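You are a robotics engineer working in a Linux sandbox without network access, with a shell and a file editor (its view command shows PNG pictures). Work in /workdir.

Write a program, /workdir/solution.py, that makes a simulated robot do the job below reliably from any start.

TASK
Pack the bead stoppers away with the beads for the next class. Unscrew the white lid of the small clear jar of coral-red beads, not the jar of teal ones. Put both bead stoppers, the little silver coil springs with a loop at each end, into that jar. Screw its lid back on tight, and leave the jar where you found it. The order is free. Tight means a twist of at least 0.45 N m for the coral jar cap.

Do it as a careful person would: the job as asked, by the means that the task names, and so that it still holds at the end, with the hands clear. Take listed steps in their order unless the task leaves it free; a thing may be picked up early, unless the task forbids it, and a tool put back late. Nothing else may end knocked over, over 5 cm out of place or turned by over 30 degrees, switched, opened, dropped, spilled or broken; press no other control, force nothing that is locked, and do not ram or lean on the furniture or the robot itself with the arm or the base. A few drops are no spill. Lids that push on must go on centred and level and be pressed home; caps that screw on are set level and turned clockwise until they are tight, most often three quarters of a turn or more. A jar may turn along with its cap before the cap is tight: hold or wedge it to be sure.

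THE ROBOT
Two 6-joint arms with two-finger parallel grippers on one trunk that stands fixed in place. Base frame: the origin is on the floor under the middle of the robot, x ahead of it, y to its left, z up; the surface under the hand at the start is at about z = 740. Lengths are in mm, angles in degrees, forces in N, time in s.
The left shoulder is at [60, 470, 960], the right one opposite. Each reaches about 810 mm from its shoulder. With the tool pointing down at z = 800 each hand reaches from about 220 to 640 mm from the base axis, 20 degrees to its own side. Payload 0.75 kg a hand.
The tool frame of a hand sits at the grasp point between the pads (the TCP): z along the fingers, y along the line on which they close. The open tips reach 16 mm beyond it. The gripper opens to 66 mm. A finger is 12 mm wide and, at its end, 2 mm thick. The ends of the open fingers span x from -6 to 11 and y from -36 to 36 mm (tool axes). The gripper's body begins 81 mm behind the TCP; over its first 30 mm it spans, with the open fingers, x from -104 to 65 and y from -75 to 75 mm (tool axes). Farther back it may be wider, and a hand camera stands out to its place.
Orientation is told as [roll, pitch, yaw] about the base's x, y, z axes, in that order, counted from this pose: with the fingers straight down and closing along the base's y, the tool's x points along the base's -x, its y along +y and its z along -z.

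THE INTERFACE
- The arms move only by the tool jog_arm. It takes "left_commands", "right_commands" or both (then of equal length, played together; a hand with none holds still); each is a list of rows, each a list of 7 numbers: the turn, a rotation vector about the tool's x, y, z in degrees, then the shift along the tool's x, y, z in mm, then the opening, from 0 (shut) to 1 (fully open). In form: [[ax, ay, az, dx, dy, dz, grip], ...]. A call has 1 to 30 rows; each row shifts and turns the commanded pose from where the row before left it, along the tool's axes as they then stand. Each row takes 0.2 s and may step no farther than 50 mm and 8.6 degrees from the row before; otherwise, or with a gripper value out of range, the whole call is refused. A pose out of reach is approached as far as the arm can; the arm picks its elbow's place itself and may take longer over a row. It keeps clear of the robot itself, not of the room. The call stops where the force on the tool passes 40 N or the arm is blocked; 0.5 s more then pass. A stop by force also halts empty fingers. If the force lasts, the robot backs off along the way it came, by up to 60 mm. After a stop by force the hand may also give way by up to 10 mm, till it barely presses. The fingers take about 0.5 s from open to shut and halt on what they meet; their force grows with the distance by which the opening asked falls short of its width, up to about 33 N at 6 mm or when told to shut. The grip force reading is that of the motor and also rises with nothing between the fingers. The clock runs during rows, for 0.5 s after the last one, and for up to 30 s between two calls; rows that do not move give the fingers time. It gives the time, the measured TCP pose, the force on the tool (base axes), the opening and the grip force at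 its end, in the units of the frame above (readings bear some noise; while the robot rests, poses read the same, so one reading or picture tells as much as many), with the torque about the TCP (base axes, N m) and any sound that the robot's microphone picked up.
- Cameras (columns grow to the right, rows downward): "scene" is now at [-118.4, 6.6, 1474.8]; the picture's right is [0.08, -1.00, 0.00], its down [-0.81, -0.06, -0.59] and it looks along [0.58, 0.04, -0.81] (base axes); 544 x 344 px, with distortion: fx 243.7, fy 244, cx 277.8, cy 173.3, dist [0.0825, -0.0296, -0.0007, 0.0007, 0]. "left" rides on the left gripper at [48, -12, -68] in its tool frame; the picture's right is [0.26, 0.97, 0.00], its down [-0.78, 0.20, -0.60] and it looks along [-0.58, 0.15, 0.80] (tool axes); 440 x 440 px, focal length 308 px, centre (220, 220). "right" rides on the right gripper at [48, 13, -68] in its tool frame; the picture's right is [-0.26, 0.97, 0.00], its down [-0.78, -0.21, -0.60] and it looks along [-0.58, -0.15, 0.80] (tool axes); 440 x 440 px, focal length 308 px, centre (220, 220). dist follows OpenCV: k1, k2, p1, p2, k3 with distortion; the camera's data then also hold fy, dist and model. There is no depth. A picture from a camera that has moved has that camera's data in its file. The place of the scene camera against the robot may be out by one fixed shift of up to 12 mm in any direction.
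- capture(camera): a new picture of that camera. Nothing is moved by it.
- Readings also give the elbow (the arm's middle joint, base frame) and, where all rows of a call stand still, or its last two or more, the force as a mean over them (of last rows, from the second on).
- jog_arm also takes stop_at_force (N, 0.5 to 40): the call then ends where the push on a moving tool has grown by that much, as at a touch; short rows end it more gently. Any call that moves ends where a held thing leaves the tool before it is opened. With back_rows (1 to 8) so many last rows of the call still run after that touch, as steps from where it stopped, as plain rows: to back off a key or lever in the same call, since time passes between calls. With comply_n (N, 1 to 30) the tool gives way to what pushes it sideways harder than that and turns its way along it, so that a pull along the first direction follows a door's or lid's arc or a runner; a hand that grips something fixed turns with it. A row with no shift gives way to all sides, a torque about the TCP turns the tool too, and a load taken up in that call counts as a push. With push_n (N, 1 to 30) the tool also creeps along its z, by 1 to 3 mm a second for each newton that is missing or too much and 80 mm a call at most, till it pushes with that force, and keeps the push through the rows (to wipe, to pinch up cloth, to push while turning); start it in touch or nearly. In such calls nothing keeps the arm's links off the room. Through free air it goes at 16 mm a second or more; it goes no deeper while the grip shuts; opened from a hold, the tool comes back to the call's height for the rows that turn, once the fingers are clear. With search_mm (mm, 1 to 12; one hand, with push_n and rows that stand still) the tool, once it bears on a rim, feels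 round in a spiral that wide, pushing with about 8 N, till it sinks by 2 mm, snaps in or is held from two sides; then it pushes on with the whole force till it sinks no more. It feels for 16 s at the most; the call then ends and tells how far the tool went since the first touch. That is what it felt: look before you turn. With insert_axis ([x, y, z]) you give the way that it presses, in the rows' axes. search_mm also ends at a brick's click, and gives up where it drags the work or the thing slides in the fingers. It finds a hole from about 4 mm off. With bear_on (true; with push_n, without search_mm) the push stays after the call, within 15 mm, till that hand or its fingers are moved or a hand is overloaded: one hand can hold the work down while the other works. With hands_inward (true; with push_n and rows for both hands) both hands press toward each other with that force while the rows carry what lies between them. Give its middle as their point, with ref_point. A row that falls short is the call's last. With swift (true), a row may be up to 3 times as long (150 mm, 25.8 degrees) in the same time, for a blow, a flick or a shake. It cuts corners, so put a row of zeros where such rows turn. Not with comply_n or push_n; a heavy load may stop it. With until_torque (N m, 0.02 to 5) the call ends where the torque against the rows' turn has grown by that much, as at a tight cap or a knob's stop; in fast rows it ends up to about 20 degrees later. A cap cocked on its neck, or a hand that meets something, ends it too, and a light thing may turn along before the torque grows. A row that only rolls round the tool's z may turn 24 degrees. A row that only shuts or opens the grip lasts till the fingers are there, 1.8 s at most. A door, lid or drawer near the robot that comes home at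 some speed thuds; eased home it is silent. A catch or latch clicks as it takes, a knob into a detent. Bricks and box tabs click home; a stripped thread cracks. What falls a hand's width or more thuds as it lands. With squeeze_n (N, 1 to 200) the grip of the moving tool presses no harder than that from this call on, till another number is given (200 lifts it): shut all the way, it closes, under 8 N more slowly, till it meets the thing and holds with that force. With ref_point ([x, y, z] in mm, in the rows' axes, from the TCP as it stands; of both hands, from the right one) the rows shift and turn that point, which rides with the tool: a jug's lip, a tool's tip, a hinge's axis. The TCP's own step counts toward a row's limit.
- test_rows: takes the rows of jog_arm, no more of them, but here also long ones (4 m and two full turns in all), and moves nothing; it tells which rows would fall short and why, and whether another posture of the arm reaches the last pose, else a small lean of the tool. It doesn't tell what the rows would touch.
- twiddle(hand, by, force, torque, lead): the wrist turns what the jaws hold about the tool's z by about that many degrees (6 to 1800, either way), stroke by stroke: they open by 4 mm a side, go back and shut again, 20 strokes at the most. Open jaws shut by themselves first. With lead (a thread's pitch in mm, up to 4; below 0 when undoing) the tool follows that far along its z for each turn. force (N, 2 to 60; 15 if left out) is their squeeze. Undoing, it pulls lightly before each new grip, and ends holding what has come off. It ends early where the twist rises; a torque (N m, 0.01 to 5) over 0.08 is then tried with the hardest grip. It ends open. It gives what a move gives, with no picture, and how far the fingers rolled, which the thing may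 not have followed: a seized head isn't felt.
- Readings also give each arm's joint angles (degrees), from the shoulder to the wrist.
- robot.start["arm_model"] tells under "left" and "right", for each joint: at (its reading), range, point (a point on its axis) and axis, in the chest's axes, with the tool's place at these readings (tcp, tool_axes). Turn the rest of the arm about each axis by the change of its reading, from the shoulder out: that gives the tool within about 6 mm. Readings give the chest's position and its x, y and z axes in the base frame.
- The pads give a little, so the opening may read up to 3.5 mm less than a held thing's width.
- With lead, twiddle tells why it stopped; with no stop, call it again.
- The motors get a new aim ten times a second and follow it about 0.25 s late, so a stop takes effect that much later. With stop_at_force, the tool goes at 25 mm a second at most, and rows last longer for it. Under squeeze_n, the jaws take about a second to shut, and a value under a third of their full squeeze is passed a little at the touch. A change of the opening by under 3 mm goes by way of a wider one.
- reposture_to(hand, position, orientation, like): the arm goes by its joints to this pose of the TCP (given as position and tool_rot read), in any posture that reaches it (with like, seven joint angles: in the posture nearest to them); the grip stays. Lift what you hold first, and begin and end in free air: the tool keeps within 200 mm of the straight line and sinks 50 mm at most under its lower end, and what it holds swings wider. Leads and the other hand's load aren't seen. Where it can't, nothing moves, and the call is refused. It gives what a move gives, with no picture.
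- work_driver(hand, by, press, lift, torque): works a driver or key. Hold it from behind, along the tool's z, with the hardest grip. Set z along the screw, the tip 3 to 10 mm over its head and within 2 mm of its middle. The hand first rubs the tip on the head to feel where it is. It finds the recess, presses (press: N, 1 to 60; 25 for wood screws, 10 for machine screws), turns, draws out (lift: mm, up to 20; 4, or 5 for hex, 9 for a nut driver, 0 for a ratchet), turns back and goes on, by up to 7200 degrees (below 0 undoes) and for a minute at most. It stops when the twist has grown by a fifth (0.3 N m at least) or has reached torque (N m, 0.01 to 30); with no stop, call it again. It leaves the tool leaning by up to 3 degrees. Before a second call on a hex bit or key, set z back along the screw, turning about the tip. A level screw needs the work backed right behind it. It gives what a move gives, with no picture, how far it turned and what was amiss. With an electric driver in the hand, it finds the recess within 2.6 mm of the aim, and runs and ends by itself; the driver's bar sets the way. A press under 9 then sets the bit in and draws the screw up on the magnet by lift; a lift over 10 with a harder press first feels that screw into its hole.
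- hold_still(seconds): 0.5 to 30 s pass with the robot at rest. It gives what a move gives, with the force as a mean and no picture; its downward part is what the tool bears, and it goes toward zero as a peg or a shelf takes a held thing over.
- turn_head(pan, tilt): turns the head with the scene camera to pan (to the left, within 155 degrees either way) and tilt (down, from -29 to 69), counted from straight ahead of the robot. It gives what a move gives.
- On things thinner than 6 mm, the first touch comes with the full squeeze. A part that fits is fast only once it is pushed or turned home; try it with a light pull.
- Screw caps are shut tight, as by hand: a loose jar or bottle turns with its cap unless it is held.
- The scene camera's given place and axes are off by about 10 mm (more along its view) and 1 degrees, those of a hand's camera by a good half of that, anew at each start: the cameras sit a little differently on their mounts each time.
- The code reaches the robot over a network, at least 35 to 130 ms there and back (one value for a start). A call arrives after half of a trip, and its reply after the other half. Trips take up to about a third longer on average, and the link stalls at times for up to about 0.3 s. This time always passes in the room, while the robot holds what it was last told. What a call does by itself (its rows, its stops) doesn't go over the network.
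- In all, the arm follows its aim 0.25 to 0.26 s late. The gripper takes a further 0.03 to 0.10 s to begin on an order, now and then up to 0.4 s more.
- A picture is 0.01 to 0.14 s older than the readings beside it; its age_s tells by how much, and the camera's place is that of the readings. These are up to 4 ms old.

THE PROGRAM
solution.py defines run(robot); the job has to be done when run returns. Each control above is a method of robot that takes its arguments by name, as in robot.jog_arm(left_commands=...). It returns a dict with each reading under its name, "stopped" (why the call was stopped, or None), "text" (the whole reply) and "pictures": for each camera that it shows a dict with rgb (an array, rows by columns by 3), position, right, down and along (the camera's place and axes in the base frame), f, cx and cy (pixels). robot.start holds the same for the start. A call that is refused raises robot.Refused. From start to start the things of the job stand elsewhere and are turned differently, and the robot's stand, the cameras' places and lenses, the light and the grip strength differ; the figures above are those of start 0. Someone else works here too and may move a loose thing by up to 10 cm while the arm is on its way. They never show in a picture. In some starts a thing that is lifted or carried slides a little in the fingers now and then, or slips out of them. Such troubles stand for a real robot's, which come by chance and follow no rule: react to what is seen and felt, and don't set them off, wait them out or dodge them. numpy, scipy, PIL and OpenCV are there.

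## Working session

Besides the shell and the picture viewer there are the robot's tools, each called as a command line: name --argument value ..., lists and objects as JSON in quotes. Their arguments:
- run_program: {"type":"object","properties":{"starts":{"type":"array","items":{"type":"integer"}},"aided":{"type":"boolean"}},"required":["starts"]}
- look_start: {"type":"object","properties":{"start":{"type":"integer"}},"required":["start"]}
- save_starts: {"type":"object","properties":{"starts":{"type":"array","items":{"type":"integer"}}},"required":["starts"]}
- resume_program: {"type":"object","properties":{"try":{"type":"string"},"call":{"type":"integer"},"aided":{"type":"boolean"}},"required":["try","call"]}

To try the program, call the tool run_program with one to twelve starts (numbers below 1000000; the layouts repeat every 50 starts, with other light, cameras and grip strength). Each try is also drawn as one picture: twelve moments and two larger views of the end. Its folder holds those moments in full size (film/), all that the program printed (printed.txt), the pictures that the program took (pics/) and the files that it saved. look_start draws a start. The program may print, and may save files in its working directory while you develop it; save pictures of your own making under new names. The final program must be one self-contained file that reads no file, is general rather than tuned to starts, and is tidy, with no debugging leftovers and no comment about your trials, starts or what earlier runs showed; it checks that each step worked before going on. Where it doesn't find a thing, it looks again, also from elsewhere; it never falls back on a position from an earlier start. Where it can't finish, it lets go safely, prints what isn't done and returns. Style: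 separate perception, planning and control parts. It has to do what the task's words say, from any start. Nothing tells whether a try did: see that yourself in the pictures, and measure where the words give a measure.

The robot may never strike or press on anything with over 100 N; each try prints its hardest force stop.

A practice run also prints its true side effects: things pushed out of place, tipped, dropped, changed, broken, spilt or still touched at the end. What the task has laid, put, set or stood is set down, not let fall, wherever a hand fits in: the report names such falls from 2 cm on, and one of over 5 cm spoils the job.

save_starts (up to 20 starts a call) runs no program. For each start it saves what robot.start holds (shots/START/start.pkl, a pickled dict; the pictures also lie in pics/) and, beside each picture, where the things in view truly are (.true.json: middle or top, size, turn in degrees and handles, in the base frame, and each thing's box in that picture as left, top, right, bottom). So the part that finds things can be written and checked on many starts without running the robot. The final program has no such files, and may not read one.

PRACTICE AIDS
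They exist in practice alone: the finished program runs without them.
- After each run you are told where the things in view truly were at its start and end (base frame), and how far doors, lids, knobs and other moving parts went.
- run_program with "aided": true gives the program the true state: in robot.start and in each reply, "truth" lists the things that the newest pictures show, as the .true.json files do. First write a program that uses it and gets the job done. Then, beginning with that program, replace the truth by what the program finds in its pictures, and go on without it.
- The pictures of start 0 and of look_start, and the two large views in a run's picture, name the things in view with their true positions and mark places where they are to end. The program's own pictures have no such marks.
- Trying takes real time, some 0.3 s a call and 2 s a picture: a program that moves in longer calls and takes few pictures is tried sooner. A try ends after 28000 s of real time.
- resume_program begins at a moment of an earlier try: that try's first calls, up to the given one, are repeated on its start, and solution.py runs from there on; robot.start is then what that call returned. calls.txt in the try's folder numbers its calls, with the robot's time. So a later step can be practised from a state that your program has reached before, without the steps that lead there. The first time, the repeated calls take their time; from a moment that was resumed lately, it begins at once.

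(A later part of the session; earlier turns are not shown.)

```bash
cd /workdir; cat src/10_head.py src/20_perception.py
```

```text
"""Put the two bead stoppers into the jar of coral beads and screw its lid back on.

The left hand holds the jar from the side while the right hand turns the lid from above. The right hand keeps the lid
while the left one fetches the stoppers. A stopper that the left hand can't get at is passed over by the right one, with
the jar closed meanwhile. The parts: geometry, perception, planning, control, the job. Lengths are in mm, angles in
degrees, torques in N m.
"""
import contextlib
import functools
import itertools

import cv2
import numpy as np
from scipy.ndimage import map_coordinates
from scipy.optimize import least_squares
from scipy.spatial.transform import Rotation

# The things of the job
TABLE_Z = 740.0
LID_RADIUS, LID_HEIGHT, LID_BEVEL = 28.5, 11.4, 0.6
JAR_RADIUS, JAR_HEIGHT, MOUTH_RADIUS = 28.0, 72.0, 22.5
RIM_OVER_LID = 2.5                      # heights on the jar count from the middle of the closed lid
BEADS_RADIUS, BEADS_UNDER_LID = 24.5, 53.0
BLOCK_SIZE = 60.0                       # the cube on which the jar stands
LID_Z = TABLE_Z + BLOCK_SIZE + JAR_HEIGHT - RIM_OVER_LID
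COIL_LENGTH, COIL_RADIUS = 12.5, 4.6
LOOP_MIDDLE, LOOP_RADII = np.array([12.15, 3.0, -2.35]), (5.45, 7.6)    # from the coil's middle, x along its axis

# The gripper, in its tool frame
FULL_OPENING = 66.0
TIP_Z = 16.0
TIP_NEAR_X, TIP_FAR_X, TIP_THICKNESS = 7.5, -2.25, 2.25
NEAR_SLOPE, FAR_SLOPE, OUTER_SLOPE, INNER_SLOPE = 0.214, 0.342, 0.407, 0.091
PAD_X = (TIP_NEAR_X + TIP_FAR_X) / 2
BODY_BOXES = (((-32, 25), (-75, 75), (-105, -75)), ((-110, -25), (-24, 24), (-140, -90)),       # rail, boom
              ((-35, 35), (-28, 28), (-200, -100)), ((20, 65), (-28, 28), (-95, -58)))          # motor, camera
BASE_FRONT_X, BASE_TOP_Z = 170.0, 828.0         # the plate that carries the arms

UP = np.array([0.0, 0.0, 1.0])
FINGERS_DOWN = np.diag([-1.0, 1.0, -1.0])


class Failure(Exception):
    """A step of the job could not be done."""


# ---------------------------------------------------------------------------------------------------------------------
# Geometry
# ---------------------------------------------------------------------------------------------------------------------

def unit(v):
    return v / np.linalg.norm(v, axis=-1, keepdims=True)


def turn(rotation_vector):
    return Rotation.from_rotvec(rotation_vector, degrees=True).as_matrix()


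def turn_vector(matrix):
    return Rotation.from_matrix(matrix).as_rotvec(degrees=True)


def attitude(roll, pitch, yaw):
    return Rotation.from_euler("xyz", [roll, pitch, yaw], degrees=True).as_matrix() @ FINGERS_DOWN


def attitude_angles(matrix):
    return Rotation.from_matrix(matrix @ FINGERS_DOWN).as_euler("xyz", degrees=True)


def angle_between(a, b):
    return np.degrees(np.arctan2(np.linalg.norm(np.cross(a, b)), np.dot(a, b)))


def turn_onto(a, b):
    """The smallest rotation that takes direction a to direction b."""
    normal = np.cross(a, b)
    return turn(normal / (np.linalg.norm(normal) + 1e-12) * angle_between(a, b))


def bearing(v):
    return np.degrees(np.arctan2(v[1], v[0]))


def wrapped(angle, period=360.0):
    return (angle + period / 2) % period - period / 2


class Pose:
    """A place p and axes R (as columns)."""

    def __init__(self, p, R):
        self.p, self.R = np.array(p, float), np.array(R, float)

    def __matmul__(self, other):
        return Pose(self.outward(other.p), self.R @ other.R)

    def inverse(self):
        return Pose(-self.R.T @ self.p, self.R.T)

    def outward(self, points):
        return np.asarray(points, float) @ self.R.T + self.p

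    def inward(self, points):
        return (np.asarray(points, float) - self.p) @ self.R

    def shifted(self, shift):
        return Pose(self.p + shift, self.R)

    def advanced(self, distance):
        return self.shifted(self.R[:, 2] * distance)

    def rolled(self, angle):
        return Pose(self.p, self.R @ turn(UP * angle))

    @classmethod
    def placing(cls, local_point, target, R):
        """The pose with axes R that has its local_point at target."""
        return cls(target - R @ np.asarray(local_point, float), R)


class Kinematics:
    """Forward and inverse kinematics of one arm, from the robot's own description."""

    TURN_WEIGHT = 3.0                   # mm that count as much as one degree
    FOREARM_WEIGHT = np.array([0, 0, 0, 0.2, 0, 0])     # keeps the forearm from whirling when the wrist is straight

    def __init__(self, start, side):
        model = start["arm_model"][side]
        chest = Pose(start["chest position"], np.array(start["chest axes"]).T)
        self.moving = [i for i, (low, high) in enumerate(model["range"]) if high > low]
        self.zero = np.array(model["at"])[self.moving]
        self.limits = np.array(model["range"])[self.moving]
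        self.points = chest.outward(np.array(model["point"])[self.moving])
        self.axes = unit(np.array(model["axis"])[self.moving] @ chest.R.T)
        self.tool = chest @ Pose(model["tcp"], turn(turn_vector(np.array(model["tool_axes"]).T)))
        self.shoulder, elbow, wrist = self.points[[1, 2, 4]]
        self.arm_length = np.linalg.norm(elbow - self.shoulder) + np.linalg.norm(wrist - elbow)
        self.hand_length = np.linalg.norm(self.tool.p - wrist)

    def forward(self, joints):
        return self._pose_and_jacobian(joints)[0]

    def _pose_and_jacobian(self, joints):
        link, points, axes = Pose(np.zeros(3), np.eye(3)), [], []
        for point, axis, R in zip(self.points, self.axes, turn(self.axes * (joints - self.zero)[:, None])):
            points.append(link.outward(point))
            axes.append(link.R @ axis)
            link = link @ Pose(point - R @ point, R)
        pose, axes = link @ self.tool, np.array(axes)
        return pose, np.vstack([np.radians(np.cross(axes, pose.p - np.array(points))).T, self.TURN_WEIGHT * axes.T])

    def inverse(self, target, seed):
        """The joint angles for target that are nearest to seed."""
        joints = np.array(seed, float)
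        unrolled = joints - np.clip(joints, -20, 20)
        for _ in range(80):
            pose, jacobian = self._pose_and_jacobian(joints)
            error = np.r_[target.p - pose.p, self.TURN_WEIGHT * turn_vector(target.R @ pose.R.T)]
            step = np.linalg.solve(jacobian.T @ jacobian + np.diag(self.FOREARM_WEIGHT ** 2 + 0.05),
                                   jacobian.T @ error - self.FOREARM_WEIGHT ** 2 * (joints - unrolled))
            joints += step * min(1.0, 12 / (np.abs(step).max() + 1e-9))
            if np.abs(step).max() < 0.003:
                break
        return joints

    def posture(self, target):
        """The joint angles for target with the elbow up and the forearm unrolled."""
        waist = self.zero[0] + self.axes[0][2] * wrapped(
            bearing(target.p - self.shoulder) - bearing(self.points[4] - self.shoulder))
        seeds = ([waist, 35, 90, 0, wrist, roll] for wrist, roll in itertools.product((60, -50), (0, 110, -110)))
        found = [self.inverse(target, seed) for seed in seeds]
        found = [np.r_[q[:3], wrapped(q[3:])] for q in found]
        costs = [abs(q[3]) + 20 * np.linalg.norm(self.forward(q).p - target.p) + 500 * (q[2] < 12) for q in found]
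        return found[int(np.argmin(costs))]

    def sweep(self, start, goal, height_power=1):
        """Joint angles from start to goal, such that the tool's distance from the waist changes evenly, and its height
        with that power of the share of the way."""
        def spot(pose):
            return np.array([np.linalg.norm((pose.p - self.shoulder)[:2]), pose.p[2]])

        here, there = self.forward(start), self.forward(goal)
        count = int(max(np.abs(goal - start).max() / 6, np.linalg.norm((there.p - here.p) * [1, 1, height_power]) / 28,
                        np.linalg.norm(turn_vector(there.R @ here.R.T)) / 6)) + 1
        path = []
        for share in np.arange(1, count) / count:
            joints = start + share * (goal - start)
            pose = self.forward(joints)
            out, up = spot(here) + share ** np.array([1, height_power]) * (spot(there) - spot(here)) - spot(pose)
            path.append(self.inverse(pose.shifted(unit((pose.p - self.shoulder) * [1, 1, 0]) * out + UP * up), joints))
        return path + [goal]


# ---------------------------------------------------------------------------------------------------------------------
# Perception
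# ---------------------------------------------------------------------------------------------------------------------

UNSEEN = 0.25                           # what a hidden piece of an outline counts, against one that is confirmed
SIGHT = unit(np.array([0.0, -0.25, 1.0]))       # a hand camera's line of sight that passes well clear of the fingers


def stated_camera(picture):
    return Pose(picture["position"], turn(turn_vector(np.array([picture[k] for k in ("right", "down", "along")]).T)))


class View:
    """A picture with its camera's pose and, for a hand camera, the tool's pose and opening."""

    def __init__(self, picture, camera, tool=None, opening=None):
        self.rgb = np.asarray(picture["rgb"], np.float32)
        self.camera, self.tool, self.opening = camera, tool, opening
        self.focal = np.array([picture["f"], picture.get("fy", picture["f"])])
        self.centre = np.array([picture["cx"], picture["cy"]]) - 0.5
        self.distortion = picture.get("dist")
        self.size = np.array(self.rgb.shape[1::-1])

    def project(self, points):
        local = self.camera.inward(points)
        return self.centre + self.focal * local[..., :2] / np.maximum(local[..., 2:], 1.0)

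    def ray(self, pixel):
        plane = (np.asarray(pixel, float) - self.centre) / self.focal
        if self.distortion is not None:
            plane = cv2.undistortPoints(plane.reshape(1, 1, 2), np.eye(3), np.asarray(self.distortion)).ravel()
        return self.camera.R @ np.r_[plane, 1.0]

    def at_height(self, pixel, z):
        ray = self.ray(pixel)
        return self.camera.p + ray * (z - self.camera.p[2]) / min(ray[2], -1e-6)

    def sighted(self, z):
        """The point at height z that the camera is aimed at."""
        return self.at_height(self.project(self.camera.outward(100 * SIGHT)), z)

    def depth(self, point):
        return self.camera.inward(point)[2]

    def covered_by(self, points):
        """True at the pixels that the convex body of these points covers."""
        hull = cv2.convexHull(np.clip(self.project(points), -9000, 9000).round().astype(np.int32))
        return cv2.fillConvexPoly(np.zeros(self.rgb.shape[:2], np.uint8), hull, 1) > 0

    def clear_mask(self, margin=4):
        """True at the pixels that are off the picture's border and not covered by the own fingers."""
        hidden = np.ones(self.rgb.shape[:2], np.uint8)
        hidden[1:-1, 1:-1] = 0
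        if self.tool is not None:
            for side in (-1, 1):
                hidden |= self.covered_by(self.tool.outward(finger_corners(self.opening, side)))
        return cv2.dilate(hidden, np.ones((2 * margin + 1,) * 2, np.uint8)) == 0

    def vivid(self):
        """The picture with its colours stressed, for outlines that show in hue alone."""
        return self.rgb + 2 * blurred(self.rgb - self.rgb.mean(2, keepdims=True), 0.8)


def sample(image, pixels):
    """The image's values at (column, row) places, interpolated."""
    if image.ndim == 3:
        return np.stack([sample(image[..., c], pixels) for c in range(image.shape[2])], -1)
    return map_coordinates(image, [pixels[..., 1], pixels[..., 0]], order=1, mode="constant")


def blurred(image, sigma):
    return cv2.GaussianBlur(image.astype(np.float32), (0, 0), sigma)


def locate_edges(image, pixels, normals, reach):
    """The strongest edge within reach along each normal, and its step across two pixels."""
    offsets = np.arange(-reach - 1, reach + 1.01, 0.25)
    profile = sample(image, pixels[:, None] + offsets[None, :, None] * normals[:, None])
    step = profile[:, 8:] - profile[:, :-8]
    step = np.linalg.norm(step, axis=2) if image.ndim == 3 else step
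    offsets = offsets[4:-4]
    peak = (step * (1 - 0.3 * (offsets / reach) ** 2)).argmax(1)
    strength = step[np.arange(len(peak)), peak]
    weight = np.clip(step - 0.7 * strength[:, None], 0, None) * (np.abs(offsets - offsets[peak, None]) < 2)
    return pixels + normals * ((weight @ offsets) / (weight.sum(1) + 1e-9))[:, None], strength


# --- The hand cameras' mounts ----------------------------------------------------------------------------------------

def finger_section(opening, side, back):
    """Corners of a finger's cross-section, that far back from its tip: near outer, near inner, far inner, far outer."""
    near, far = TIP_NEAR_X + NEAR_SLOPE * back, TIP_FAR_X - FAR_SLOPE * back
    inner, outer = opening / 2 + INNER_SLOPE * back, opening / 2 + TIP_THICKNESS + OUTER_SLOPE * back
    z = TIP_Z - back
    return np.array([[near, side * outer, z], [near, side * inner, z], [far, side * inner, z], [far, side * outer, z]])


def finger_corners(opening, side):
    return np.vstack([finger_section(opening, side, back) for back in (0, 62)])


def finger_outline(opening, count):
    """Points along the three outline edges of each fingertip, and the side of the finger of each edge."""
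    along = np.linspace(0.12, 0.88, count)[:, None]
    edges, sides = [], []
    for side in (-1, 1):
        tip, middle, base = (finger_section(opening, side, back) for back in (0, 22, 35))
        for a, b in ((middle[0], tip[0]), (tip[1], tip[2]), (tip[2], base[2])):
            edges.append(a + along * (b - a))
            sides.append(side)
    return np.array(edges), np.array(sides)


def calibrate_mount(picture, stated_mount, opening):
    """The camera's pose in the tool frame, fitted to the outline of the open fingers; None if they don't show."""
    view = View(picture, stated_mount)
    grey = view.rgb.mean(2)
    edges, sides = finger_outline(opening, 10)

    def mount(x):
        return Pose(stated_mount.p + x[:3], turn(x[3:]) @ stated_mount.R)

    def outline(x):
        view.camera = mount(x)
        pixels = view.project(edges)
        normals = unit(pixels[:, -1] - pixels[:, 0])[:, ::-1] * [-1, 1] * sides[:, None]
        return pixels.reshape(-1, 2), np.repeat(normals, edges.shape[1], 0)

    normals = outline(np.zeros(6))[1][::3]
    darkness = blurred(grey < 0.5 * np.percentile(grey, 75), 2.5)
    shifts = np.array(list(itertools.product(np.arange(-21, 22, 1.5), repeat=3)))
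    pixels = view.project(edges.reshape(-1, 3)[::3] - shifts[:, None])
    contrast = sample(darkness, pixels - 4 * normals) - sample(darkness, pixels + 4 * normals)
    x = np.r_[shifts[contrast.mean(1).argmax()], 0, 0, 0]
    for reach in (9, 5, 3, 3):
        pixels, normals = outline(x)
        found, strength = locate_edges(grey, pixels, normals, reach)
        seen = (strength > 20) & np.all((pixels > 4) & (pixels < view.size - 5), 1)

        def misses(x):
            pixels, normals = outline(x)
            return ((pixels - found) * normals).sum(1)

        x = least_squares(lambda x: np.r_[misses(x)[seen] / 0.3, x[:3] / 6, x[3:] / 0.4], x, loss="soft_l1").x
    return mount(x) if np.mean(seen & (np.abs(misses(x)) < 0.8)) > 0.75 else None


# --- The jar and its lid ---------------------------------------------------------------------------------------------

def coral_mask(view):
    rgb = blurred(view.rgb, 0.8)
    red, green, blue = np.log(rgb + 8).transpose(2, 0, 1)
    return (red - green - 0.9 * np.abs(green - blue) > 0.13) & (rgb[..., 0] > 40) & view.clear_mask(1)


def coral_patches(view, z):
    """The coral patches that have about the size of a jar's beads, as place at height z and pixels; likeliest first."""
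    mask = cv2.morphologyEx(coral_mask(view).astype(np.uint8), cv2.MORPH_CLOSE, np.ones((5, 5), np.uint8))
    count, labels, stats, centres = cv2.connectedComponentsWithStats(mask)
    patches = []
    for label in range(1, count):
        area, point = stats[label, cv2.CC_STAT_AREA], view.at_height(centres[label], z)
        share = area * (view.depth(point) / view.focal[0]) ** 2 / (np.pi * JAR_RADIUS ** 2)
        if area >= 8 and 0.08 < share < 2.0 and view.ray(centres[label])[2] < -0.2:
            patches.append((abs(np.log(share / 0.7)), point, np.argwhere(labels == label)[:, ::-1]))
    return [patch[1:] for patch in sorted(patches, key=lambda patch: patch[0])]


def nearest_beads(view, guess):
    """The middle of the largest coral patch, as far from the camera as the guess; the guess if there is none."""
    count, _, stats, centres = cv2.connectedComponentsWithStats((blurred(coral_mask(view), 4) > 0.5).astype(np.uint8))
    if count < 2:
        return guess
    return view.camera.p + view.ray(centres[1 + stats[1:, cv2.CC_STAT_AREA].argmax()]) * view.depth(guess)


def ring(radius, count=48):
    angles = np.linspace(0, 2 * np.pi, count, endpoint=False)
    return radius * np.c_[np.cos(angles), np.sin(angles), np.zeros(count)]


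def cylinder(centre, radius, heights):
    return np.vstack([centre + ring(radius) + UP * height for height in heights])


def fit_beads(view, guess, pixels, free_axes, most_scatter):
    """The middle of the beads, from the sides and the foot of their pixels; None if these don't fit a jar of them."""
    down = bearing(view.project(guess - UP * 10) - view.project(guess))
    angles = np.radians(down + np.arange(-100, 101, 10))
    directions = np.array([np.cos(angles), np.sin(angles)])
    extents, scale = (pixels @ directions).max(0), view.depth(guess) / view.focal[0]

    def misses(shift):
        outline = view.project(cylinder(guess + shift @ free_axes, BEADS_RADIUS, (-9, 7)))
        return ((outline @ directions).max(0) - extents) * scale

    fit = least_squares(misses, np.zeros(len(free_axes)), loss="soft_l1", f_scale=0.8)
    return guess + fit.x @ free_axes if np.median(np.abs(fit.fun)) < most_scatter else None


def locate_beads(view, guess, spread):
    """The middle of the beads as seen from above, at the guess's height; None if they don't show."""
    near = [patch for patch in coral_patches(view, guess[2]) if np.linalg.norm(patch[0] - guess) < spread]
    if not near:
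        return None
    return fit_beads(view, *max(near, key=lambda patch: len(patch[1])), np.eye(3)[:2], 3.0)


def locate_beads_beside(view, guess):
    """The middle of the beads as seen from close beside the jar, within 10 mm of the guess; else None."""
    mask = coral_mask(view) & view.covered_by(cylinder(guess, BEADS_RADIUS + 4, (-17, 12)))
    pixels = np.argwhere(cv2.morphologyEx(mask.astype(np.uint8), cv2.MORPH_OPEN, np.ones((9, 9), np.uint8)))[:, ::-1]
    beads = fit_beads(view, guess, pixels, np.eye(3), 0.8) if len(pixels) else None
    return beads if beads is not None and np.linalg.norm(beads - guess) < 10 else None


def changed_area(before, after):
    """How many square mm within the open jar look different in two like views, each given with its beads' middle."""
    (old_view, old_beads), (view, beads) = before, after
    old_shades, shades = (np.log(blurred(seen.rgb, 0.8) + 10) for seen in (old_view, view))
    inside = view.covered_by(cylinder(beads, BEADS_RADIUS - 1, (8, 40))) & view.clear_mask()
    offsets = np.argwhere(inside)[:, ::-1] - view.project(beads + UP * 12)

    def changes(x):
        pixels = old_view.project(old_beads + UP * 12) + x[:2] + offsets + offsets @ [[x[2], x[3]], [-x[3], x[2]]] / 50
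        change = shades[inside] - sample(old_shades, pixels)
        return change - np.median(change, 0)

    alignment = least_squares(lambda x: changes(x)[::3].ravel(), np.zeros(4), loss="cauchy", f_scale=0.08).x
    return (np.abs(changes(alignment)).max(1) > 0.25).sum() * (view.depth(beads + UP * 20) / view.focal[0]) ** 2


class Lid:
    """The lid's middle and its axis (out of its top), with the share of its outline that the picture confirmed."""

    def __init__(self, centre, axis=UP, support=0.0):
        self.centre, self.axis, self.support = np.array(centre, float), unit(np.array(axis, float)), support

    def rims(self):
        circle = ring(1.0, 120) @ turn_onto(UP, self.axis).T
        top = LID_HEIGHT / 2
        profile = ((LID_RADIUS, -top), (LID_RADIUS, top - LID_BEVEL), (LID_RADIUS - LID_BEVEL, top))
        return np.vstack([self.centre + radius * circle + height * self.axis for radius, height in profile])

    def outline(self, view, count=90):
        """Evenly spread pixels along the lid's silhouette, and their outward normals."""
        hull = cv2.convexHull(view.project(self.rims()).astype(np.float32))[:, 0].astype(float)
        hull = np.vstack([hull, hull[:1]])
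        length = np.r_[0, np.cumsum(np.linalg.norm(np.diff(hull, axis=0), axis=1))]
        spots = (np.arange(count) + 0.5) * length[-1] / count
        pixels = np.c_[np.interp(spots, length, hull[:, 0]), np.interp(spots, length, hull[:, 1])]
        normals = unit(np.diff(hull, axis=0)[np.searchsorted(length, spots) - 1])[:, ::-1] * [1, -1]
        return pixels, normals * np.sign(((pixels - pixels.mean(0)) * normals).sum(1, keepdims=True))

    def seen_from(self, pose):
        return Lid(pose.inward(self.centre), pose.R.T @ self.axis, self.support)

    def carried_by(self, pose):
        return Lid(pose.outward(self.centre), pose.R @ self.axis, self.support)


def edge_maps(view, count):
    """For each of count directions, how clearly an edge crosses it at each pixel; a low mark at hidden pixels."""
    smooth = blurred(view.rgb, 1.5)
    across, down = (cv2.Sobel(smooth, cv2.CV_32F, dx, 1 - dx) / 8 for dx in (1, 0))
    clear = view.clear_mask() & (smooth.min(2) > 40)
    directions = ring(1.0, 2 * count)[:count].astype(np.float32)
    slopes = [np.linalg.norm(c * across + s * down, axis=2) for c, s, _ in directions]
    return [np.where(clear, np.clip((slopes[k] - slopes[k - count // 2]) / 7, -0.2, 1), UNSEEN) for k in range(count)]


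def search_lid(view, guess, spread, tilt_spread):
    """Poses near the guess at which the lid's silhouette meets many edges: the best first, and no two alike."""
    depth, middle = view.depth(guess.centre), view.project(guess.centre)
    radius = int(min(spread * view.focal[0] / depth, 150)) + 2
    pad, width = 2 * radius + 2, 2 * radius + 1
    maps = [np.pad(edges, pad, constant_values=UNSEEN) for edges in edge_maps(view, 12)]
    tilts = [np.zeros(3), *ring(0.7 * tilt_spread, 4) @ turn_onto(UP, guess.axis).T]
    step = max(0.01, 1.5 * depth / (LID_RADIUS * view.focal[0]))
    scales = np.exp(np.arange(-spread / depth, spread / depth + step / 2, step))
    found = []
    for tilt, scale in itertools.product(tilts, scales):
        lid = Lid(view.camera.p + (guess.centre - view.camera.p) * scale, turn(tilt) @ guess.axis)
        pixels, normals = lid.outline(view, 60)
        bins = np.round(np.arctan2(normals[:, 1], normals[:, 0]) / np.pi * 12).astype(int) % 12
        corners = np.clip(pixels.round(), -radius - 1, view.size + radius).astype(int) + pad - radius
        votes = sum(maps[k][row:row + width, column:column + width] for (column, row), k in zip(corners, bins))
        shift = np.array(np.unravel_index(votes.argmax(), votes.shape)[::-1]) - radius
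        found.append(Lid(view.camera.p + view.ray(middle + shift) * depth * scale, lid.axis, votes.max() / len(pixels)))
    distinct, alike = [], np.array([3, 3, 0.05 * depth])
    for lid in sorted(found, key=lambda lid: -lid.support):
        if all(np.linalg.norm(view.camera.R.T @ (lid.centre - other.centre) / alike) > 1 for other in distinct):
            distinct.append(lid)
    return distinct


def refine_lid(view, guess, tilt_spread):
    """The lid's pose fitted to the edges near the guess's silhouette."""
    clear = view.clear_mask().astype(np.float32)
    sideways = turn_onto(UP, guess.axis)[:, :2]

    def lid(x):
        return Lid(guess.centre + x[:3], turn(sideways @ x[3:]) @ guess.axis)

    x = np.zeros(5)
    for reach in (6, 4, 3, 2):
        pixels, normals = lid(x).outline(view)
        found, strength = locate_edges(view.vivid, pixels, normals, reach)
        visible = sample(clear, pixels) > 0.9
        seen = visible & (strength > 10)
        if seen.sum() < 20:
            return Lid(guess.centre, guess.axis)

        def misses(x):
            return (view.project(lid(x).rims()) @ normals.T).max(0) - (found * normals).sum(1)

        x = least_squares(lambda x: np.r_[misses(x)[seen] / (0.12 * reach), x[:3] / 30, x[3:] / tilt_spread], x,
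                          loss="cauchy").x
    fitted, confirmed = lid(x), seen & (np.abs(misses(x)) < 0.9)
    white_on_white = visible & ~confirmed & (sample(view.rgb, pixels + normals).min(1) > 225)
    fitted.support = confirmed.sum() / max(visible.sum() - 0.7 * white_on_white.sum(), 45)
    return fitted


def is_white(view, lid):
    """Whether what lies within the lid's silhouette is pale and nearly colourless."""
    pixels, _ = lid.outline(view, 30)
    inner = np.vstack([pixels.mean(0) + share * (pixels - pixels.mean(0)) for share in (0.5, 0.85)])
    colours = sample(view.rgb, inner[sample(view.clear_mask().astype(np.float32), inner) > 0.9])
    return len(colours) > 10 and np.percentile(colours.min(1) / (colours.max(1) + 1), 80) > 0.68


def find_lid(view, guess, spread, tilt_spread=5.0, least_support=0.78):
    """The white lid near the guess, or None. spread is one length, or three: away from the camera, sideways and up."""
    def near(lid):
        off = (lid.centre - guess.centre) @ turn(UP * bearing(guess.centre - view.camera.p))
        tilt = angle_between(lid.axis, guess.axis)
        return np.all(np.abs(off) < 1.5 * np.array(spread) + 3) and tilt < 2 * tilt_spread + 3

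    if view.depth(guess.centre) < 40:
        return None
    best = Lid(guess.centre, guess.axis)
    for start in list(filter(near, search_lid(view, guess, np.max(spread), tilt_spread)))[:8]:
        if np.max(spread) > 15:
            start = next(filter(near, search_lid(view, start, 7, tilt_spread / 2)), start)
        lid = refine_lid(view, refine_lid(view, start, tilt_spread), tilt_spread)
        from_below = (view.camera.p - lid.centre) @ lid.axis < 0
        if near(lid) and lid.support > best.support and (from_below or is_white(view, lid)):
            best = lid
        if best.support > 0.88:
            break
    return best if best.support > least_support else None
```

```bash
cd /workdir; cat src/25_stoppers.py src/30_planning.py
```

```text
# --- The stoppers ----------------------------------------------------------------------------------------------------

RESTING_ROLLS = (15.0, 105.0, 195.0, 242.0)     # about the coil's axis: the loops lie level, stand up or slant down
COMPASS = ring(1.0, 24)[:, :2]


class Stopper:
    """The middle of a stopper's coil, the bearing of its axis, how well the picture fits it, and its roll."""

    def __init__(self, centre, heading, score=0.0, roll=RESTING_ROLLS[0]):
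        self.centre, self.heading, self.score, self.roll = np.array(centre, float), heading, score, roll


@functools.lru_cache(maxsize=1000)
def stopper_outline(heading, roll):
    """Points round both ends of the coil and along each of the two loops, from the coil's middle."""
    c, s, zero = ring(1.0, 36).T
    coil = [np.c_[zero + end * COIL_LENGTH / 2, COIL_RADIUS * c, COIL_RADIUS * s] for end in (-1, 1)]
    loops = [np.c_[LOOP_RADII[0] * c, LOOP_RADII[1] * s, zero] + LOOP_MIDDLE * [end, 1, 1] for end in (-1, 1)]
    axes = turn(UP * heading) @ turn([roll, 0.0, 0.0])
    return np.vstack(coil) @ axes.T, np.array(loops) @ axes.T


def hull_radii(spots):
    """How far the convex hull of these spots reaches from the origin in each direction of the compass."""
    return 1 / (COMPASS @ COMPASS.T / (spots @ COMPASS.T).max(0)).max(1)[:, None]


def square_of_shifts(half_width, count):
    return np.array(list(itertools.product(np.linspace(-half_width, half_width, count), repeat=2)))


class Patch:
    """A square of the picture, spread at pitch mm a pixel on a plane through centre that is level or else faces the
    camera. Its maps tell how much each spot looks like a coil, like wire, and like anything but bare wood."""

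    def __init__(self, view, centre, half_width, pitch, level=False):
        self.sight, self.pitch, self.middle = centre - view.camera.p, pitch, int(half_width / pitch)
        self.plane = Pose(centre, np.eye(3) if level else turn_onto(UP, -self.sight))
        rows, columns = np.mgrid[-self.middle:self.middle + 1, -self.middle:self.middle + 1] * pitch
        self.off_centre = np.maximum(np.abs(rows), np.abs(columns))
        self.points = self.plane.outward(np.stack([columns, rows, 0 * rows], -1))
        pixels = view.project(self.points).astype(np.float32)
        clear = cv2.remap(view.clear_mask(2).astype(np.uint8), pixels, None, cv2.INTER_NEAREST) > 0
        clear &= view.camera.inward(self.points)[..., 2] > 30
        rgb = cv2.remap(view.rgb, pixels, None, cv2.INTER_LINEAR, borderMode=cv2.BORDER_REPLICATE)
        rgb[~clear] = np.median(rgb[clear], 0) if clear.any() else 0
        wood, nearby = (cv2.medianBlur(rgb.astype(np.uint8), 2 * int(radius / pitch) + 1) + 5.0 for radius in (14, 2.5))
        ratio = (rgb + 5) / wood
        dark, metal = 1 - ratio[..., 0], ratio[..., 2] - ratio[..., 0]
        thin = np.abs(1 - (rgb[..., 0] + 5) / nearby[..., 0])
        wire = np.minimum(np.maximum(metal, -0.05) + 0.5 * thin, 0.25) * clear
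        self.coil = blurred((np.clip(dark, -0.1, 0.7) + 0.7 * np.clip(metal, -0.05, 0.4)) * clear, 0.8 / pitch)
        self.wire = blurred(wire, 0.5 / pitch) - blurred(wire, 2.0 / pitch)
        self.clutter = np.where(clear, np.clip(np.abs(dark) + np.abs(metal) - 0.08, 0, 0.4), 0.2)
        self.on_wood = clear & (wood[..., 0] > np.maximum(1.08 * wood[..., 2], 0.42 * np.percentile(wood[..., 0], 75)))

    def blobs(self, half_width, count, clutter_weight):
        """The places within half_width of the centre that look most like a coil."""
        coil, wide_coil, clutter = (blurred(image, sigma / self.pitch) for image, sigma in
                                    ((self.coil, 2.4), (self.coil, 8), (self.clutter, 14)))
        likeness = (coil - wide_coil - clutter_weight * clutter) * (self.on_wood & (self.off_centre <= half_width))
        places = []
        while len(places) < count and likeness.max() > 0.05:
            places.append(self.points[np.unravel_index(likeness.argmax(), likeness.shape)])
            likeness[np.linalg.norm(self.points - places[-1], axis=2) < 11] = 0
        return places

    def spots(self, offsets):
        """Where points at these offsets from the centre show in the patch."""
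        local = offsets @ self.plane.R
        return local[..., :2] / (1 - local[..., 2:] / np.linalg.norm(self.sight))

    def read(self, image, spots, shifts):
        """A map's values at these spots (rows) for each of these shifts (columns)."""
        pixels = self.middle + (spots[:, None] + shifts) / self.pitch
        return cv2.remap(image, pixels.astype(np.float32), None, cv2.INTER_LINEAR)

    def scores(self, heading, roll, size, shifts):
        """How well a stopper fits at each shift, if it looks size times as large as it would at the centre: its coil
        has to stand out on all sides, and both loops have to show where neither the coil nor the table hides them."""
        coil, loops = stopper_outline(heading, roll)
        coil = self.spots(size * coil)
        radii = hull_radii(coil)
        contrast = sum(weight * self.read(self.coil, COMPASS * radius, shifts) for weight, radius in
                       ((0.6, radii - 1.2), (0.4, radii / 2), (-1.0, radii + 2.2)))
        sides, wires = contrast.reshape(6, 4, -1).mean(1), []
        for loop in loops:
            wire = self.spots(size * loop)
            beyond_coil = (wire @ COMPASS.T - (coil @ COMPASS.T).max(0)).max(1) > 1.2
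            lengths = np.linalg.norm(wire - np.roll(wire, 1, 0), axis=1) * (beyond_coil & (loop[:, 2] > -6.2))
            total = lengths.sum() + 1e-6
            wires.append(lengths @ self.read(self.wire, wire, shifts) / np.sqrt(total * max(total, 20.0)))
        coil_score, wire_score = ((np.mean(parts, 0) + np.min(parts, 0)) / 2 for parts in (sides, wires))
        return np.sqrt(np.maximum(coil_score, 0) * np.maximum(wire_score + 0.01, 0))

    def mean_around(self, image, heading, roll, size, shift):
        """A map's mean in a band around such a stopper."""
        coil, loops = stopper_outline(heading, roll)
        radii = hull_radii(self.spots(size * np.vstack([coil, *loops])))
        return np.mean([self.read(image.astype(np.float32), COMPASS * (radii + gap), shift) for gap in (3, 5, 7)])


def fit_stopper(view, place, close):
    """The stopper that best fits the picture about that place. In a close picture its size tells how far off it is.
    It scores less without the table around it, and from afar also if the table there isn't bare."""
    patch = Patch(view, place, 44, 0.4 if close else 0.7)

    def fit(heading, roll, size, shifts):
        height = view.camera.p[2] + patch.sight[2] / size - TABLE_Z - 2 * COIL_RADIUS
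        scores = patch.scores(heading, roll, size, shifts) / (1 + (height / 45) ** 2)
        return scores.max(), heading, roll, size, tuple(shifts[scores.argmax()])

    sizes, shifts = (0.88, 0.96, 1.04, 1.13) if close else (1.02,), square_of_shifts(4.2, 13)
    best = max(fit(*choice, shifts) for choice in itertools.product(np.arange(0, 360, 7.5), RESTING_ROLLS, sizes))
    for fineness in (1.0, 0.4) if close else (1.0,):
        _, heading, roll, size, shift = best
        best = max(fit(heading + 4 * fineness * a, roll, size * (1 + 0.04 * fineness * b),
                       shift + square_of_shifts(1.5 * fineness, 7)) for a in (-1, 0, 1) for b in range(-2, 3))
    score, heading, roll, size, shift = best
    score -= patch.mean_around(0.1 * ~patch.on_wood if close else patch.clutter, heading, roll, size, shift)
    z = np.clip(view.camera.p[2] + patch.sight[2] / size, TABLE_Z + COIL_RADIUS, TABLE_Z + 25) if close else place[2]
    return Stopper(view.at_height(view.project(patch.plane.outward([*shift, 0.0])), z), heading, score, roll)


def find_stoppers(view, centre, half_width, least_score):
    """The stoppers that lie in a square about centre, at its height; the clearest first."""
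    places = Patch(view, centre, half_width + 25, 1.0, level=True).blobs(half_width, 9, clutter_weight=1.0)
    found = []
    for stopper in sorted((fit_stopper(view, place, close=False) for place in places), key=lambda s: -s.score):
        if stopper.score > least_score and all(np.linalg.norm(stopper.centre - other.centre) > 22 for other in found):
            found.append(stopper)
    return found


def track_stopper(view, guess, spread, least_score):
    """The stopper near the guess in a close picture, and rather one that lies as guessed; None if there is none."""
    def merit(stopper):
        return stopper.score * (2 - min(abs(wrapped(stopper.heading - guess.heading, 180)) / 30, 1))

    places = Patch(view, guess.centre, spread + 25, 0.7).blobs(spread + 3, 3, clutter_weight=0.0)
    found = [fit_stopper(view, place, close=True) for place in places]
    return max((stopper for stopper in found if stopper.score > least_score), key=merit, default=None)


def find_bare_spot(view, centre, half_width):
    """The point of a square about centre that has the most bare table around it and is near the centre."""
    patch = Patch(view, centre, half_width + 40, 2.0, level=True)
    clutter = cv2.blur(np.where(patch.on_wood, patch.clutter, 0.4).astype(np.float32), (41, 41))
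    cost = clutter + 1e-4 * np.linalg.norm(patch.points - centre, axis=2)
    cost[patch.off_centre > half_width] = np.inf
    return patch.points[np.unravel_index(cost.argmin(), cost.shape)]


# ---------------------------------------------------------------------------------------------------------------------
# Planning
# ---------------------------------------------------------------------------------------------------------------------

JAR_IN_HAND = np.array([PAD_X, 0.0, 10.0])      # where the held point of each thing lies in the tool frame
LID_IN_HAND = Lid([0.0, 0.0, 9.3], -UP)
COIL_IN_HAND = np.array([PAD_X, 0.0, TIP_Z - COIL_RADIUS])
IN_SIGHT = ((8, 0, 60), (19, 0, 60), (-8, 0, 72))       # places ahead of the fingers and within the picture
HOLD_UNDER_LID, HOLD_PITCH = 40.0, 9.0
PICK_OPENING, WIDE_OPENING = 25.0, 48.0         # for a stopper in line with the fingers, and for one that isn't
HOVER, STAND_OFF = 14.0, 60.0                   # of the last and the first close look at a stopper
DRAW_LENGTH = 90.0
CARRY_Z = TABLE_Z + 65.0                        # at this height a stopper passes over the flat things on the table
TRAVEL_Z = LID_Z + 45.0                         # at this height a hand passes over the jar
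LONGEST_SHIFT = 26.0                            # the jar stands safely this far toward a corner of its block
ROLL_RANGE = 163.0
BLOCK_LEEWAY = 6.0                              # fingers are placed more exactly than the body behind them


def reaches(kinematics, pose, stretch=0.945, least_wrist=-180.0):
    """Whether the arm can move finely there: clear of its stops, within that share of its length and with its wrist
    bent down by at least that much."""
    if np.linalg.norm(pose.advanced(-kinematics.hand_length).p - kinematics.shoulder) > stretch * kinematics.arm_length:
        return False
    joints = kinematics.posture(pose)
    within = np.all((joints > kinematics.limits[:, 0] + 4) & (joints < kinematics.limits[:, 1] - 4))
    return within and joints[4] > least_wrist and np.linalg.norm(kinematics.forward(joints).p - pose.p) < 1


def hand_points(opening):
    """Points all over the fingers, the gripper's body and its camera, in the tool frame."""
    def box(spans):
        return list(itertools.product(*(np.linspace(low, high, int((high - low) / 15) + 2) for low, high in spans)))

    fingers = [finger_section(opening, side, back) for side in (-1, 1) for back in range(0, 85, 5)]
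    return np.vstack([*fingers, *map(box, BODY_BOXES)])


def clearance(pose, hand, jar):
    """How far those points of the hand stay from the jar and its block on their way straight down to pose, and the
    ones behind the fingers from the table."""
    points = pose.outward(hand)
    offsets, z = (points - jar)[:, :2], points[:, 2]
    from_jar = np.maximum(np.linalg.norm(offsets, axis=1) - JAR_RADIUS, z - LID_Z - LID_HEIGHT)
    from_block = np.maximum(np.abs(offsets).max(1) - BLOCK_SIZE / 2, z - TABLE_Z - BLOCK_SIZE) + BLOCK_LEEWAY
    return np.concatenate([from_jar, from_block, z[hand[:, 2] < -50] - TABLE_Z]).min()


def has_room(poses, hand, jar, least_clearance):
    """Whether at all these poses the hand keeps that clear of the things around it and of the robot's own base."""
    def from_base(pose):
        x, _, z = pose.outward(hand).T
        return np.maximum(x - BASE_FRONT_X, z - BASE_TOP_Z).min()

    return all(min(clearance(pose, hand, jar), from_base(pose)) > least_clearance for pose in poses)


def facing(kinematics, point, pitch):
    """Tool axes with the fingers pointing from the shoulder toward point, that many degrees below level."""
    return attitude(0, pitch - 90, bearing(point - kinematics.shoulder))


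def at_travel_height(pose):
    return pose.shifted(UP * max(TRAVEL_Z - pose.p[2], 0.0))


def plan_view(kinematics, mount, point, distance):
    """A pose from which the camera sees point, clear of the fingers and as steeply as it can: from that distance, or
    from farther off if the hand would be too low."""
    sight = mount.R @ SIGHT
    for pitch in range(110, 35, -5):
        pose = Pose.placing(mount.p + distance * sight, point, facing(kinematics, point, pitch))
        ray = pose.R @ sight
        pose = pose.shifted(ray * max(TRAVEL_Z - 10 - pose.p[2], 0.0) / ray[2])
        if reaches(kinematics, pose):
            return pose
    return None


def plan_survey(xs, ys, z, first):
    """A grid of points to look at, each the nearest to the one before."""
    points, route = [np.array([x, y, z]) for x in xs for y in ys], [first]
    while points:
        route.append(points.pop(int(np.argmin(np.linalg.norm(np.array(points) - route[-1], axis=1)))))
    return route[1:]


def plan_jar_grip(kinematics, lid_centre):
    """The hand around the jar's wall, from the side."""
    return Pose.placing(JAR_IN_HAND, lid_centre - UP * HOLD_UNDER_LID, facing(kinematics, lid_centre, HOLD_PITCH))


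def plan_jar_shift(kinematics, lid_centre, lean):
    """The least shift of the jar that lets this arm hold it, as a vector."""
    for distance in np.arange(0, LONGEST_SHIFT + 1, 2.0):
        shift = distance * unit(np.sign(kinematics.shoulder - lid_centre) * [1, 1, 0])
        grip = plan_jar_grip(kinematics, lid_centre + shift)
        if reaches(kinematics, Pose(grip.p, lean.T @ grip.R), stretch=0.97):
            break
    return shift


def plan_lid_grip(hand, lid, in_hand=LID_IN_HAND):
    """The pose, rolled as the hand is now, that brings in_hand (in the tool frame) onto lid."""
    return Pose.placing(in_hand.centre, lid.centre, turn_onto(hand.R @ in_hand.axis, lid.axis) @ hand.R)


def can_take_lid(kinematics, centre, jar):
    """Whether the upright hand gets down to a lid that lies beside the jar."""
    pose = Pose.placing(LID_IN_HAND.centre, centre, facing(kinematics, centre, 90))
    return has_room([pose], hand_points(FULL_OPENING), jar, 12) and reaches(kinematics, pose, stretch=0.97)


def pick_pose(stopper, axes):
    """The hand with these axes and with its fingers on both sides of the coil."""
    return Pose.placing(COIL_IN_HAND, stopper.centre, axes)


def stand_off(pose, distance):
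    """That far short of pose: a little above it, then back along the fingers, so that it stays in view."""
    return pose.shifted(UP * HOVER).advanced(HOVER - distance)


def plan_pick(kinematics, stopper, jar, opening=PICK_OPENING):
    """Tool axes for the pick that are as upright as the reach and the jar allow; None if there are none. The hand may
    lean far along the coil but little across it, as both fingertips must get down to the table."""
    usual, hand = facing(kinematics, stopper.centre, 90)[:, 0], hand_points(opening)
    choices = []
    for along, across, roll in itertools.product(range(-40, 41, 5), range(-10, 11, 5), (0, 180)):
        axes = attitude(across, 0, stopper.heading) @ turn([0, along, 0]) @ turn(UP * roll)
        choices.append((abs(along) + 2.5 * abs(across) - 12 * usual @ axes[:, 0], axes))
    choices.sort(key=lambda choice: choice[0])
    for stretch, least_clearance, least_wrist in ((0.945, 25, 22), (0.97, 12, 18)):
        for _, axes in choices:
            pose = pick_pose(stopper, axes)
            way = (pose, stand_off(pose, STAND_OFF))
            if has_room(way, hand, jar, least_clearance) and reaches(kinematics, pose, stretch, least_wrist):
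                return axes
    return None


def plan_draw(kinematics, centre, jar):
    """Tool axes with which to take hold of a stopper whichever way it lies, and a shift along the table that brings it
    nearer to the shoulder or clear of the jar; None if there are none."""
    hand, outward = hand_points(WIDE_OPENING), bearing(centre - kinematics.shoulder)
    for aside in (0, 30, -30, 60, -60, 90):
        axes = plan_pick(kinematics, Stopper(centre, outward + aside), jar, WIDE_OPENING)
        for veer in (0, 30, -30, 60, -60) if axes is not None else ():
            shift = turn(UP * (outward + veer)) @ [-DRAW_LENGTH, 0.0, 0.0]
            way = [Pose.placing(COIL_IN_HAND, centre + share * shift, axes) for share in (0.25, 0.5, 0.75, 1.0)]
            clear_of_table_edge = centre[0] + shift[0] > min(centre[0], jar[0] - 90)
            if clear_of_table_edge and has_room(way, hand, jar, 12):
                return axes, shift
    return None


def plan_low_way(kinematics, joints, target, jar):
    """Joint angles that lead to target and gain their height as late as the jar allows; None if it is in the way."""
    goal, hand = kinematics.posture(target), hand_points(PICK_OPENING)
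    for height_power in (3, 2, 1):
        path = kinematics.sweep(joints, goal, height_power)
        if all(clearance(kinematics.forward(step), hand, jar) > 40 for step in path):
            return path
    return None


def load_in_hand(hand, stopper):
    """Points on the outside of a stopper, in the frame of the hand that has pinched its coil and thereby centred it."""
    coil, loops = stopper_outline(stopper.heading, stopper.roll)
    return np.vstack([coil, *loops]) @ hand.R + hand.inward(stopper.centre) * [1, 0, 1]


def plan_release_pitch(kinematics, mouth):
    """A slant at which the arm reaches over the jar's mouth and a stopper goes in end first."""
    for pitch in range(46, 19, -3):
        if reaches(kinematics, Pose.placing(COIL_IN_HAND, mouth, facing(kinematics, mouth, pitch))):
            break
    return pitch


def plan_release(mouth, axes, load, opening):
    """The pose with the load (points in the tool frame) centred in the jar, as deep as the opened fingers can go."""
    spread = load @ axes.T
    over_rim = Pose(mouth - (spread.min(0) + spread.max(0)) / 2, axes)
    fingers = np.vstack([finger_section(opening, side, back) for side in (-1, 1) for back in range(62)])
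    fingers = over_rim.outward(fingers) - mouth
    over_wall = np.linalg.norm(fingers[:, :2], axis=1) > MOUTH_RADIUS - 2.0
    return over_rim.shifted(UP * (3.0 - fingers[over_wall, 2].min()))
```

```bash
cd /workdir; cat src/40_control.py
```

```text
# ---------------------------------------------------------------------------------------------------------------------
# Control
# ---------------------------------------------------------------------------------------------------------------------

class Rig:
    """The robot with its latest readings."""

    def __init__(self, robot):
        self.robot, self.reading = robot, dict(robot.start)

    def call(self, control, **arguments):
        reply = getattr(self.robot, control)(**arguments)
        self.reading.update({key: value for key, value in reply.items() if key != "pictures"})
        return reply

    def picture(self, camera):
        return self.call("capture", camera=camera)["pictures"][camera]

    def scene_view(self):
        picture = self.picture("scene")
        return View(picture, stated_camera(picture))


class Arm:
    """One arm with its gripper and camera.

    Friction holds each joint still until its aim is far enough ahead of it. The arm adds that lead to every move and
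    takes it back afterwards, so that the joints don't creep; it learns their sag as it goes. The hand's true attitude
    differs from the one that is read; lean is the turn between the two, as last measured by the camera.
    """

    ROW_SHIFT, ROW_TURN, ROWS = 45.0, 8.0, 30
    END_MARGINS = np.outer([1.0, 0.4, 1.0, 1.0, 1.0, 6.0], [1, -1])
    GREATEST_SAG = np.array([1.5, 5.0, 4.0, 2.0, 3.0, 2.0])

    def __init__(self, rig, side):
        self.rig, self.side = rig, side
        self.kinematics = Kinematics(rig.robot.start, side)
        self.lean, self.grip = np.eye(3), 1.0
        self.aim, self.sag = self.read_pose, np.zeros(6)
        self.sag_when_sure = self.sag           # kept while the commanded pose is only a guess; else None
        self.stated_mount = self.read_pose.inverse() @ stated_camera(rig.robot.start["pictures"][side])
        self.mount, self.rest_joints = None, self.joints

    def read(self, name):
        return self.rig.reading[f"{self.side}_{name}"]

    @property
    def read_pose(self):
        return Pose(self.read("position"), attitude(*self.read("tool_rot")))

    @property
    def pose(self):
        pose = self.read_pose
        return Pose(pose.p, self.lean @ pose.R)

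    @property
    def joints(self):
        return self.kinematics.inverse(self.read_pose, np.array(self.read("joint angles"))[self.kinematics.moving])

    @property
    def opening(self):
        return self.read("opening")

    @property
    def holding(self):
        return self.grip == 0 and self.opening > 4.5

    @property
    def twist(self):
        """The torque against a clockwise turn, as seen from above."""
        return self.read("ft_torque")[2]

    def as_read(self, pose):
        return Pose(pose.p, self.lean.T @ pose.R)

    def look(self):
        return View(self.rig.picture(self.side), self.pose @ self.mount, self.pose, self.opening)

    def look_at(self, point, distance):
        """A view of point from about that distance; None if the arm can't get there."""
        pose = plan_view(self.kinematics, self.mount, point, distance)
        if pose is None:
            return None
        self.swing(pose)
        return self.look()

    def level_by(self, lid):
        """Correct the hand's attitude by a lid that is known to be level; gives the lid in the corrected frame."""
        in_hand = lid.seen_from(self.pose)
        self.lean = turn_onto(lid.axis, UP) @ self.lean
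        return in_hand.carried_by(self.pose)

    def _dead_band(self):
        reach = np.linalg.norm((self.pose.p - self.kinematics.shoulder)[:2])
        return np.array([0.12, 0.5 + 0.001 * reach, 0.38, 0.12, 0.18, 0.08])

    def _rows(self, aims):
        """Rows through these aims, none of them longer than a row may be."""
        rows = []
        for aim in aims:
            start, spin = self.aim, turn_vector(aim.R @ self.aim.R.T)
            count = int(max(np.linalg.norm(aim.p - start.p) / self.ROW_SHIFT, np.linalg.norm(spin) / self.ROW_TURN)) + 1
            for share in np.arange(1, count + 1) / count:
                following = Pose(start.p + share * (aim.p - start.p), turn(share * spin) @ start.R)
                step = self.aim.inverse() @ following
                rows.append([*turn_vector(step.R), *step.p, self.grip])
                self.aim = following
        return rows

    def play(self, rows, **options):
        """Run rows; gives the reason if they ended early."""
        for first in range(0, len(rows), self.ROWS):
            batch = np.array(rows[first:first + self.ROWS], float).tolist()
            reply = self.rig.call("jog_arm", **{f"{self.side}_commands": batch}, **options)
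            stopped = reply["stopped"] or next((key for key in reply if "out of reach" in key), None)
            if stopped:
                self._guess_aim(self.read_pose)
                return stopped
        return None

    def _guess_aim(self, pose):
        self.aim = pose
        if self.sag_when_sure is None:
            self.sag_when_sure = self.sag

    def renew_aim(self):
        """After a touch or a stop the commanded pose is only roughly known. In free air, set it anew."""
        if self.sag_when_sure is not None:
            with contextlib.suppress(self.rig.robot.Refused):
                self.reposture(self.joints)

    def _aim_at(self, joints):
        return self.kinematics.forward(np.clip(joints, *(self.kinematics.limits + self.END_MARGINS).T))

    def _follow(self, path, pressing=False, **options):
        """Go through a list of joint angles, allowing for friction. Unless the move is to end pressing on something,
        relax afterwards and learn from where the joints come to rest."""
        band, aims, previous, way = self._dead_band(), [], self.joints, np.zeros(6)
        for joints in path:
            way = np.clip(way + (joints - previous) / 0.08, -1, 1)
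            aims.append(self._aim_at(joints + self.sag + band * way))
            previous = joints
        aims += [aims[-1]] * 2
        if pressing:
            return self.play(self._rows(aims), **options)
        stopped = self.play(self._rows(aims + [self._aim_at(previous + self.sag)]), **options)
        if not stopped:
            short = np.where(np.abs(way) > 0.99, previous - self.joints, 0.0)
            self.sag = np.clip(self.sag + 0.8 * short, -self.GREATEST_SAG, self.GREATEST_SAG)
        return stopped

    def move(self, target, step=25.0, **options):
        """Move along a straight line, by step mm a row."""
        start, target = self.read_pose, self.as_read(target)
        spin = turn_vector(target.R @ start.R.T)
        count = int(max(np.linalg.norm(target.p - start.p) / step, np.linalg.norm(spin) / 6.5)) + 1
        path = [self.joints]
        for share in np.arange(1, count + 1) / count:
            waypoint = Pose(start.p + share * (target.p - start.p), turn(share * spin) @ start.R)
            path.append(self.kinematics.inverse(waypoint, path[-1]))
        return self._follow(path[1:], **options)

    def reposture(self, joints):
        """Have the robot go to these joint angles by itself. Unlike rows, this always gets past a straight wrist, and
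        it leaves the commanded pose exactly known."""
        sag = self.sag if self.sag_when_sure is None else self.sag_when_sure
        pose, like = self._aim_at(joints + sag), np.array(self.read("joint angles"))
        like[self.kinematics.moving] = joints
        reply = self.rig.call("reposture_to", hand=self.side, position=pose.p.tolist(),
                              orientation=attitude_angles(pose.R).tolist(), like=like.tolist())
        self.aim, self.sag, self.sag_when_sure = pose, sag, None
        if reply["stopped"]:
            self._guess_aim(self.read_pose)

    def swing_joints(self, goal):
        """Move all joints together to goal. In a nearly straight arm friction alone can read as a push, so after a stop
        the arm goes on for as long as each try brings it nearer."""
        nearest = np.inf
        for _ in range(8):
            self.renew_aim()
            stopped = self._follow(self.kinematics.sweep(self.joints, goal))
            if not stopped:
                return
            if "out of reach" in stopped and abs(self.joints[4]) < 8:
                self.reposture(goal)
                return
            before, nearest = nearest, np.linalg.norm(goal - self.joints)
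            if nearest > before - 2.5:
                break
        raise Failure(f"the {self.side} arm is blocked")

    def swing(self, target):
        """Move by the joints into the arm's plain posture for target."""
        self.swing_joints(self.kinematics.posture(self.as_read(target)))

    def stand_aside(self, place):
        """Swing about the shoulder to this arm's own side of that place, out of the other hand's way."""
        shoulder, waist_axis = self.kinematics.shoulder, self.kinematics.axes[0]
        outward, offset = np.sign(shoulder[1]), (place - shoulder)[:2]
        swing = bearing(offset) + outward * np.degrees(250 / np.linalg.norm(offset)) - bearing(self.pose.p - shoulder)
        if outward * swing > 1:
            self.swing_joints(self.joints + [swing * waist_axis[2], 0, 0, 0, 0, 0])

    def rise(self, z=TRAVEL_Z):
        """Go straight up to that height, slowly at first."""
        if self.pose.p[2] < TABLE_Z + 50:
            self.move(self.pose.shifted(UP * 25), step=8)
        if self.pose.p[2] < z - 15:
            self.move(self.pose.shifted(UP * (z - self.pose.p[2])))

    def carry_low(self, target, jar):
        """Head for target close above the table, so that what slips doesn't fall far; rise if the jar is in the way."""
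        self.renew_aim()
        path = plan_low_way(self.kinematics, self.joints, self.as_read(target), jar)
        if path is None or self._follow(path):
            self.rise()

    def settle(self, target, within=1.2, step=25.0, tries=6):
        """Move straight to target and correct what is left; tells whether it came near."""
        stops = 0
        for _ in range(tries):
            miss = self.pose.inverse() @ target
            if stops > 1 or np.linalg.norm(miss.p) < within and np.linalg.norm(turn_vector(miss.R)) < 0.7 * within:
                break
            stops += bool(self.move(target, step))
        return np.linalg.norm(self.pose.p - target.p) < 2.5 * within

    def roll(self, angle, lead=0.0, pace=7.5, **options):
        """Turn the wrist about the tool's z, going along it by lead mm for each whole turn."""
        count = int(abs(angle) / pace) + 1
        step = Pose(UP * lead * angle / 360 / count, turn(UP * angle / count))
        for _ in range(count):
            self.aim = self.aim @ step
        return self.play([[0, 0, angle / count, *step.p, self.grip]] * count, **options)

    def touch_down(self, rows=5):
        """Creep straight down until the hand bears lightly on something."""
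        start = self.pose
        if not self.play([[0, 0, 0, 0, 0, 0, self.grip]] * rows, push_n=2.0, insert_axis=(-UP @ start.R).tolist()):
            self._guess_aim(self.aim.shifted(UP * (self.pose.p[2] - start.p[2] - 1.5)))

    def feel_round(self, width, push):
        """Press along the tool's z and feel round in a spiral until what is held sinks in."""
        self.play([[0, 0, 0, 0, 0, 0, self.grip]] * 3, push_n=push, search_mm=width)
        self._guess_aim(self.read_pose)

    def set_grip(self, opening, **options):
        self.grip = float(np.clip(opening / FULL_OPENING, 0, 1))
        rows = [[0, 0, 0, 0, 0, 0, self.grip]] * 2
        if self.play(rows, **options):
            self.play(rows, **options)

    def shut_softly(self):
        """Close with little force, so that fingertips on the table don't jerk the hand; then squeeze."""
        for squeeze in (10.0, 200.0):
            self.set_grip(0, squeeze_n=squeeze)

    def calibrate_camera(self):
        """Find where the camera truly sits on the hand, trying other backgrounds if need be."""
        picture = self.rig.robot.start["pictures"][self.side]
        for roll in (25, -50, 75, -100, None):
            self.mount = calibrate_mount(picture, self.stated_mount, FULL_OPENING)
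            if self.mount is not None:
                return
            if roll is not None:
                self.set_grip(FULL_OPENING)
                self.roll(roll)
                picture = self.rig.picture(self.side)
        raise Failure(f"the {self.side} camera doesn't show its fingers")
```

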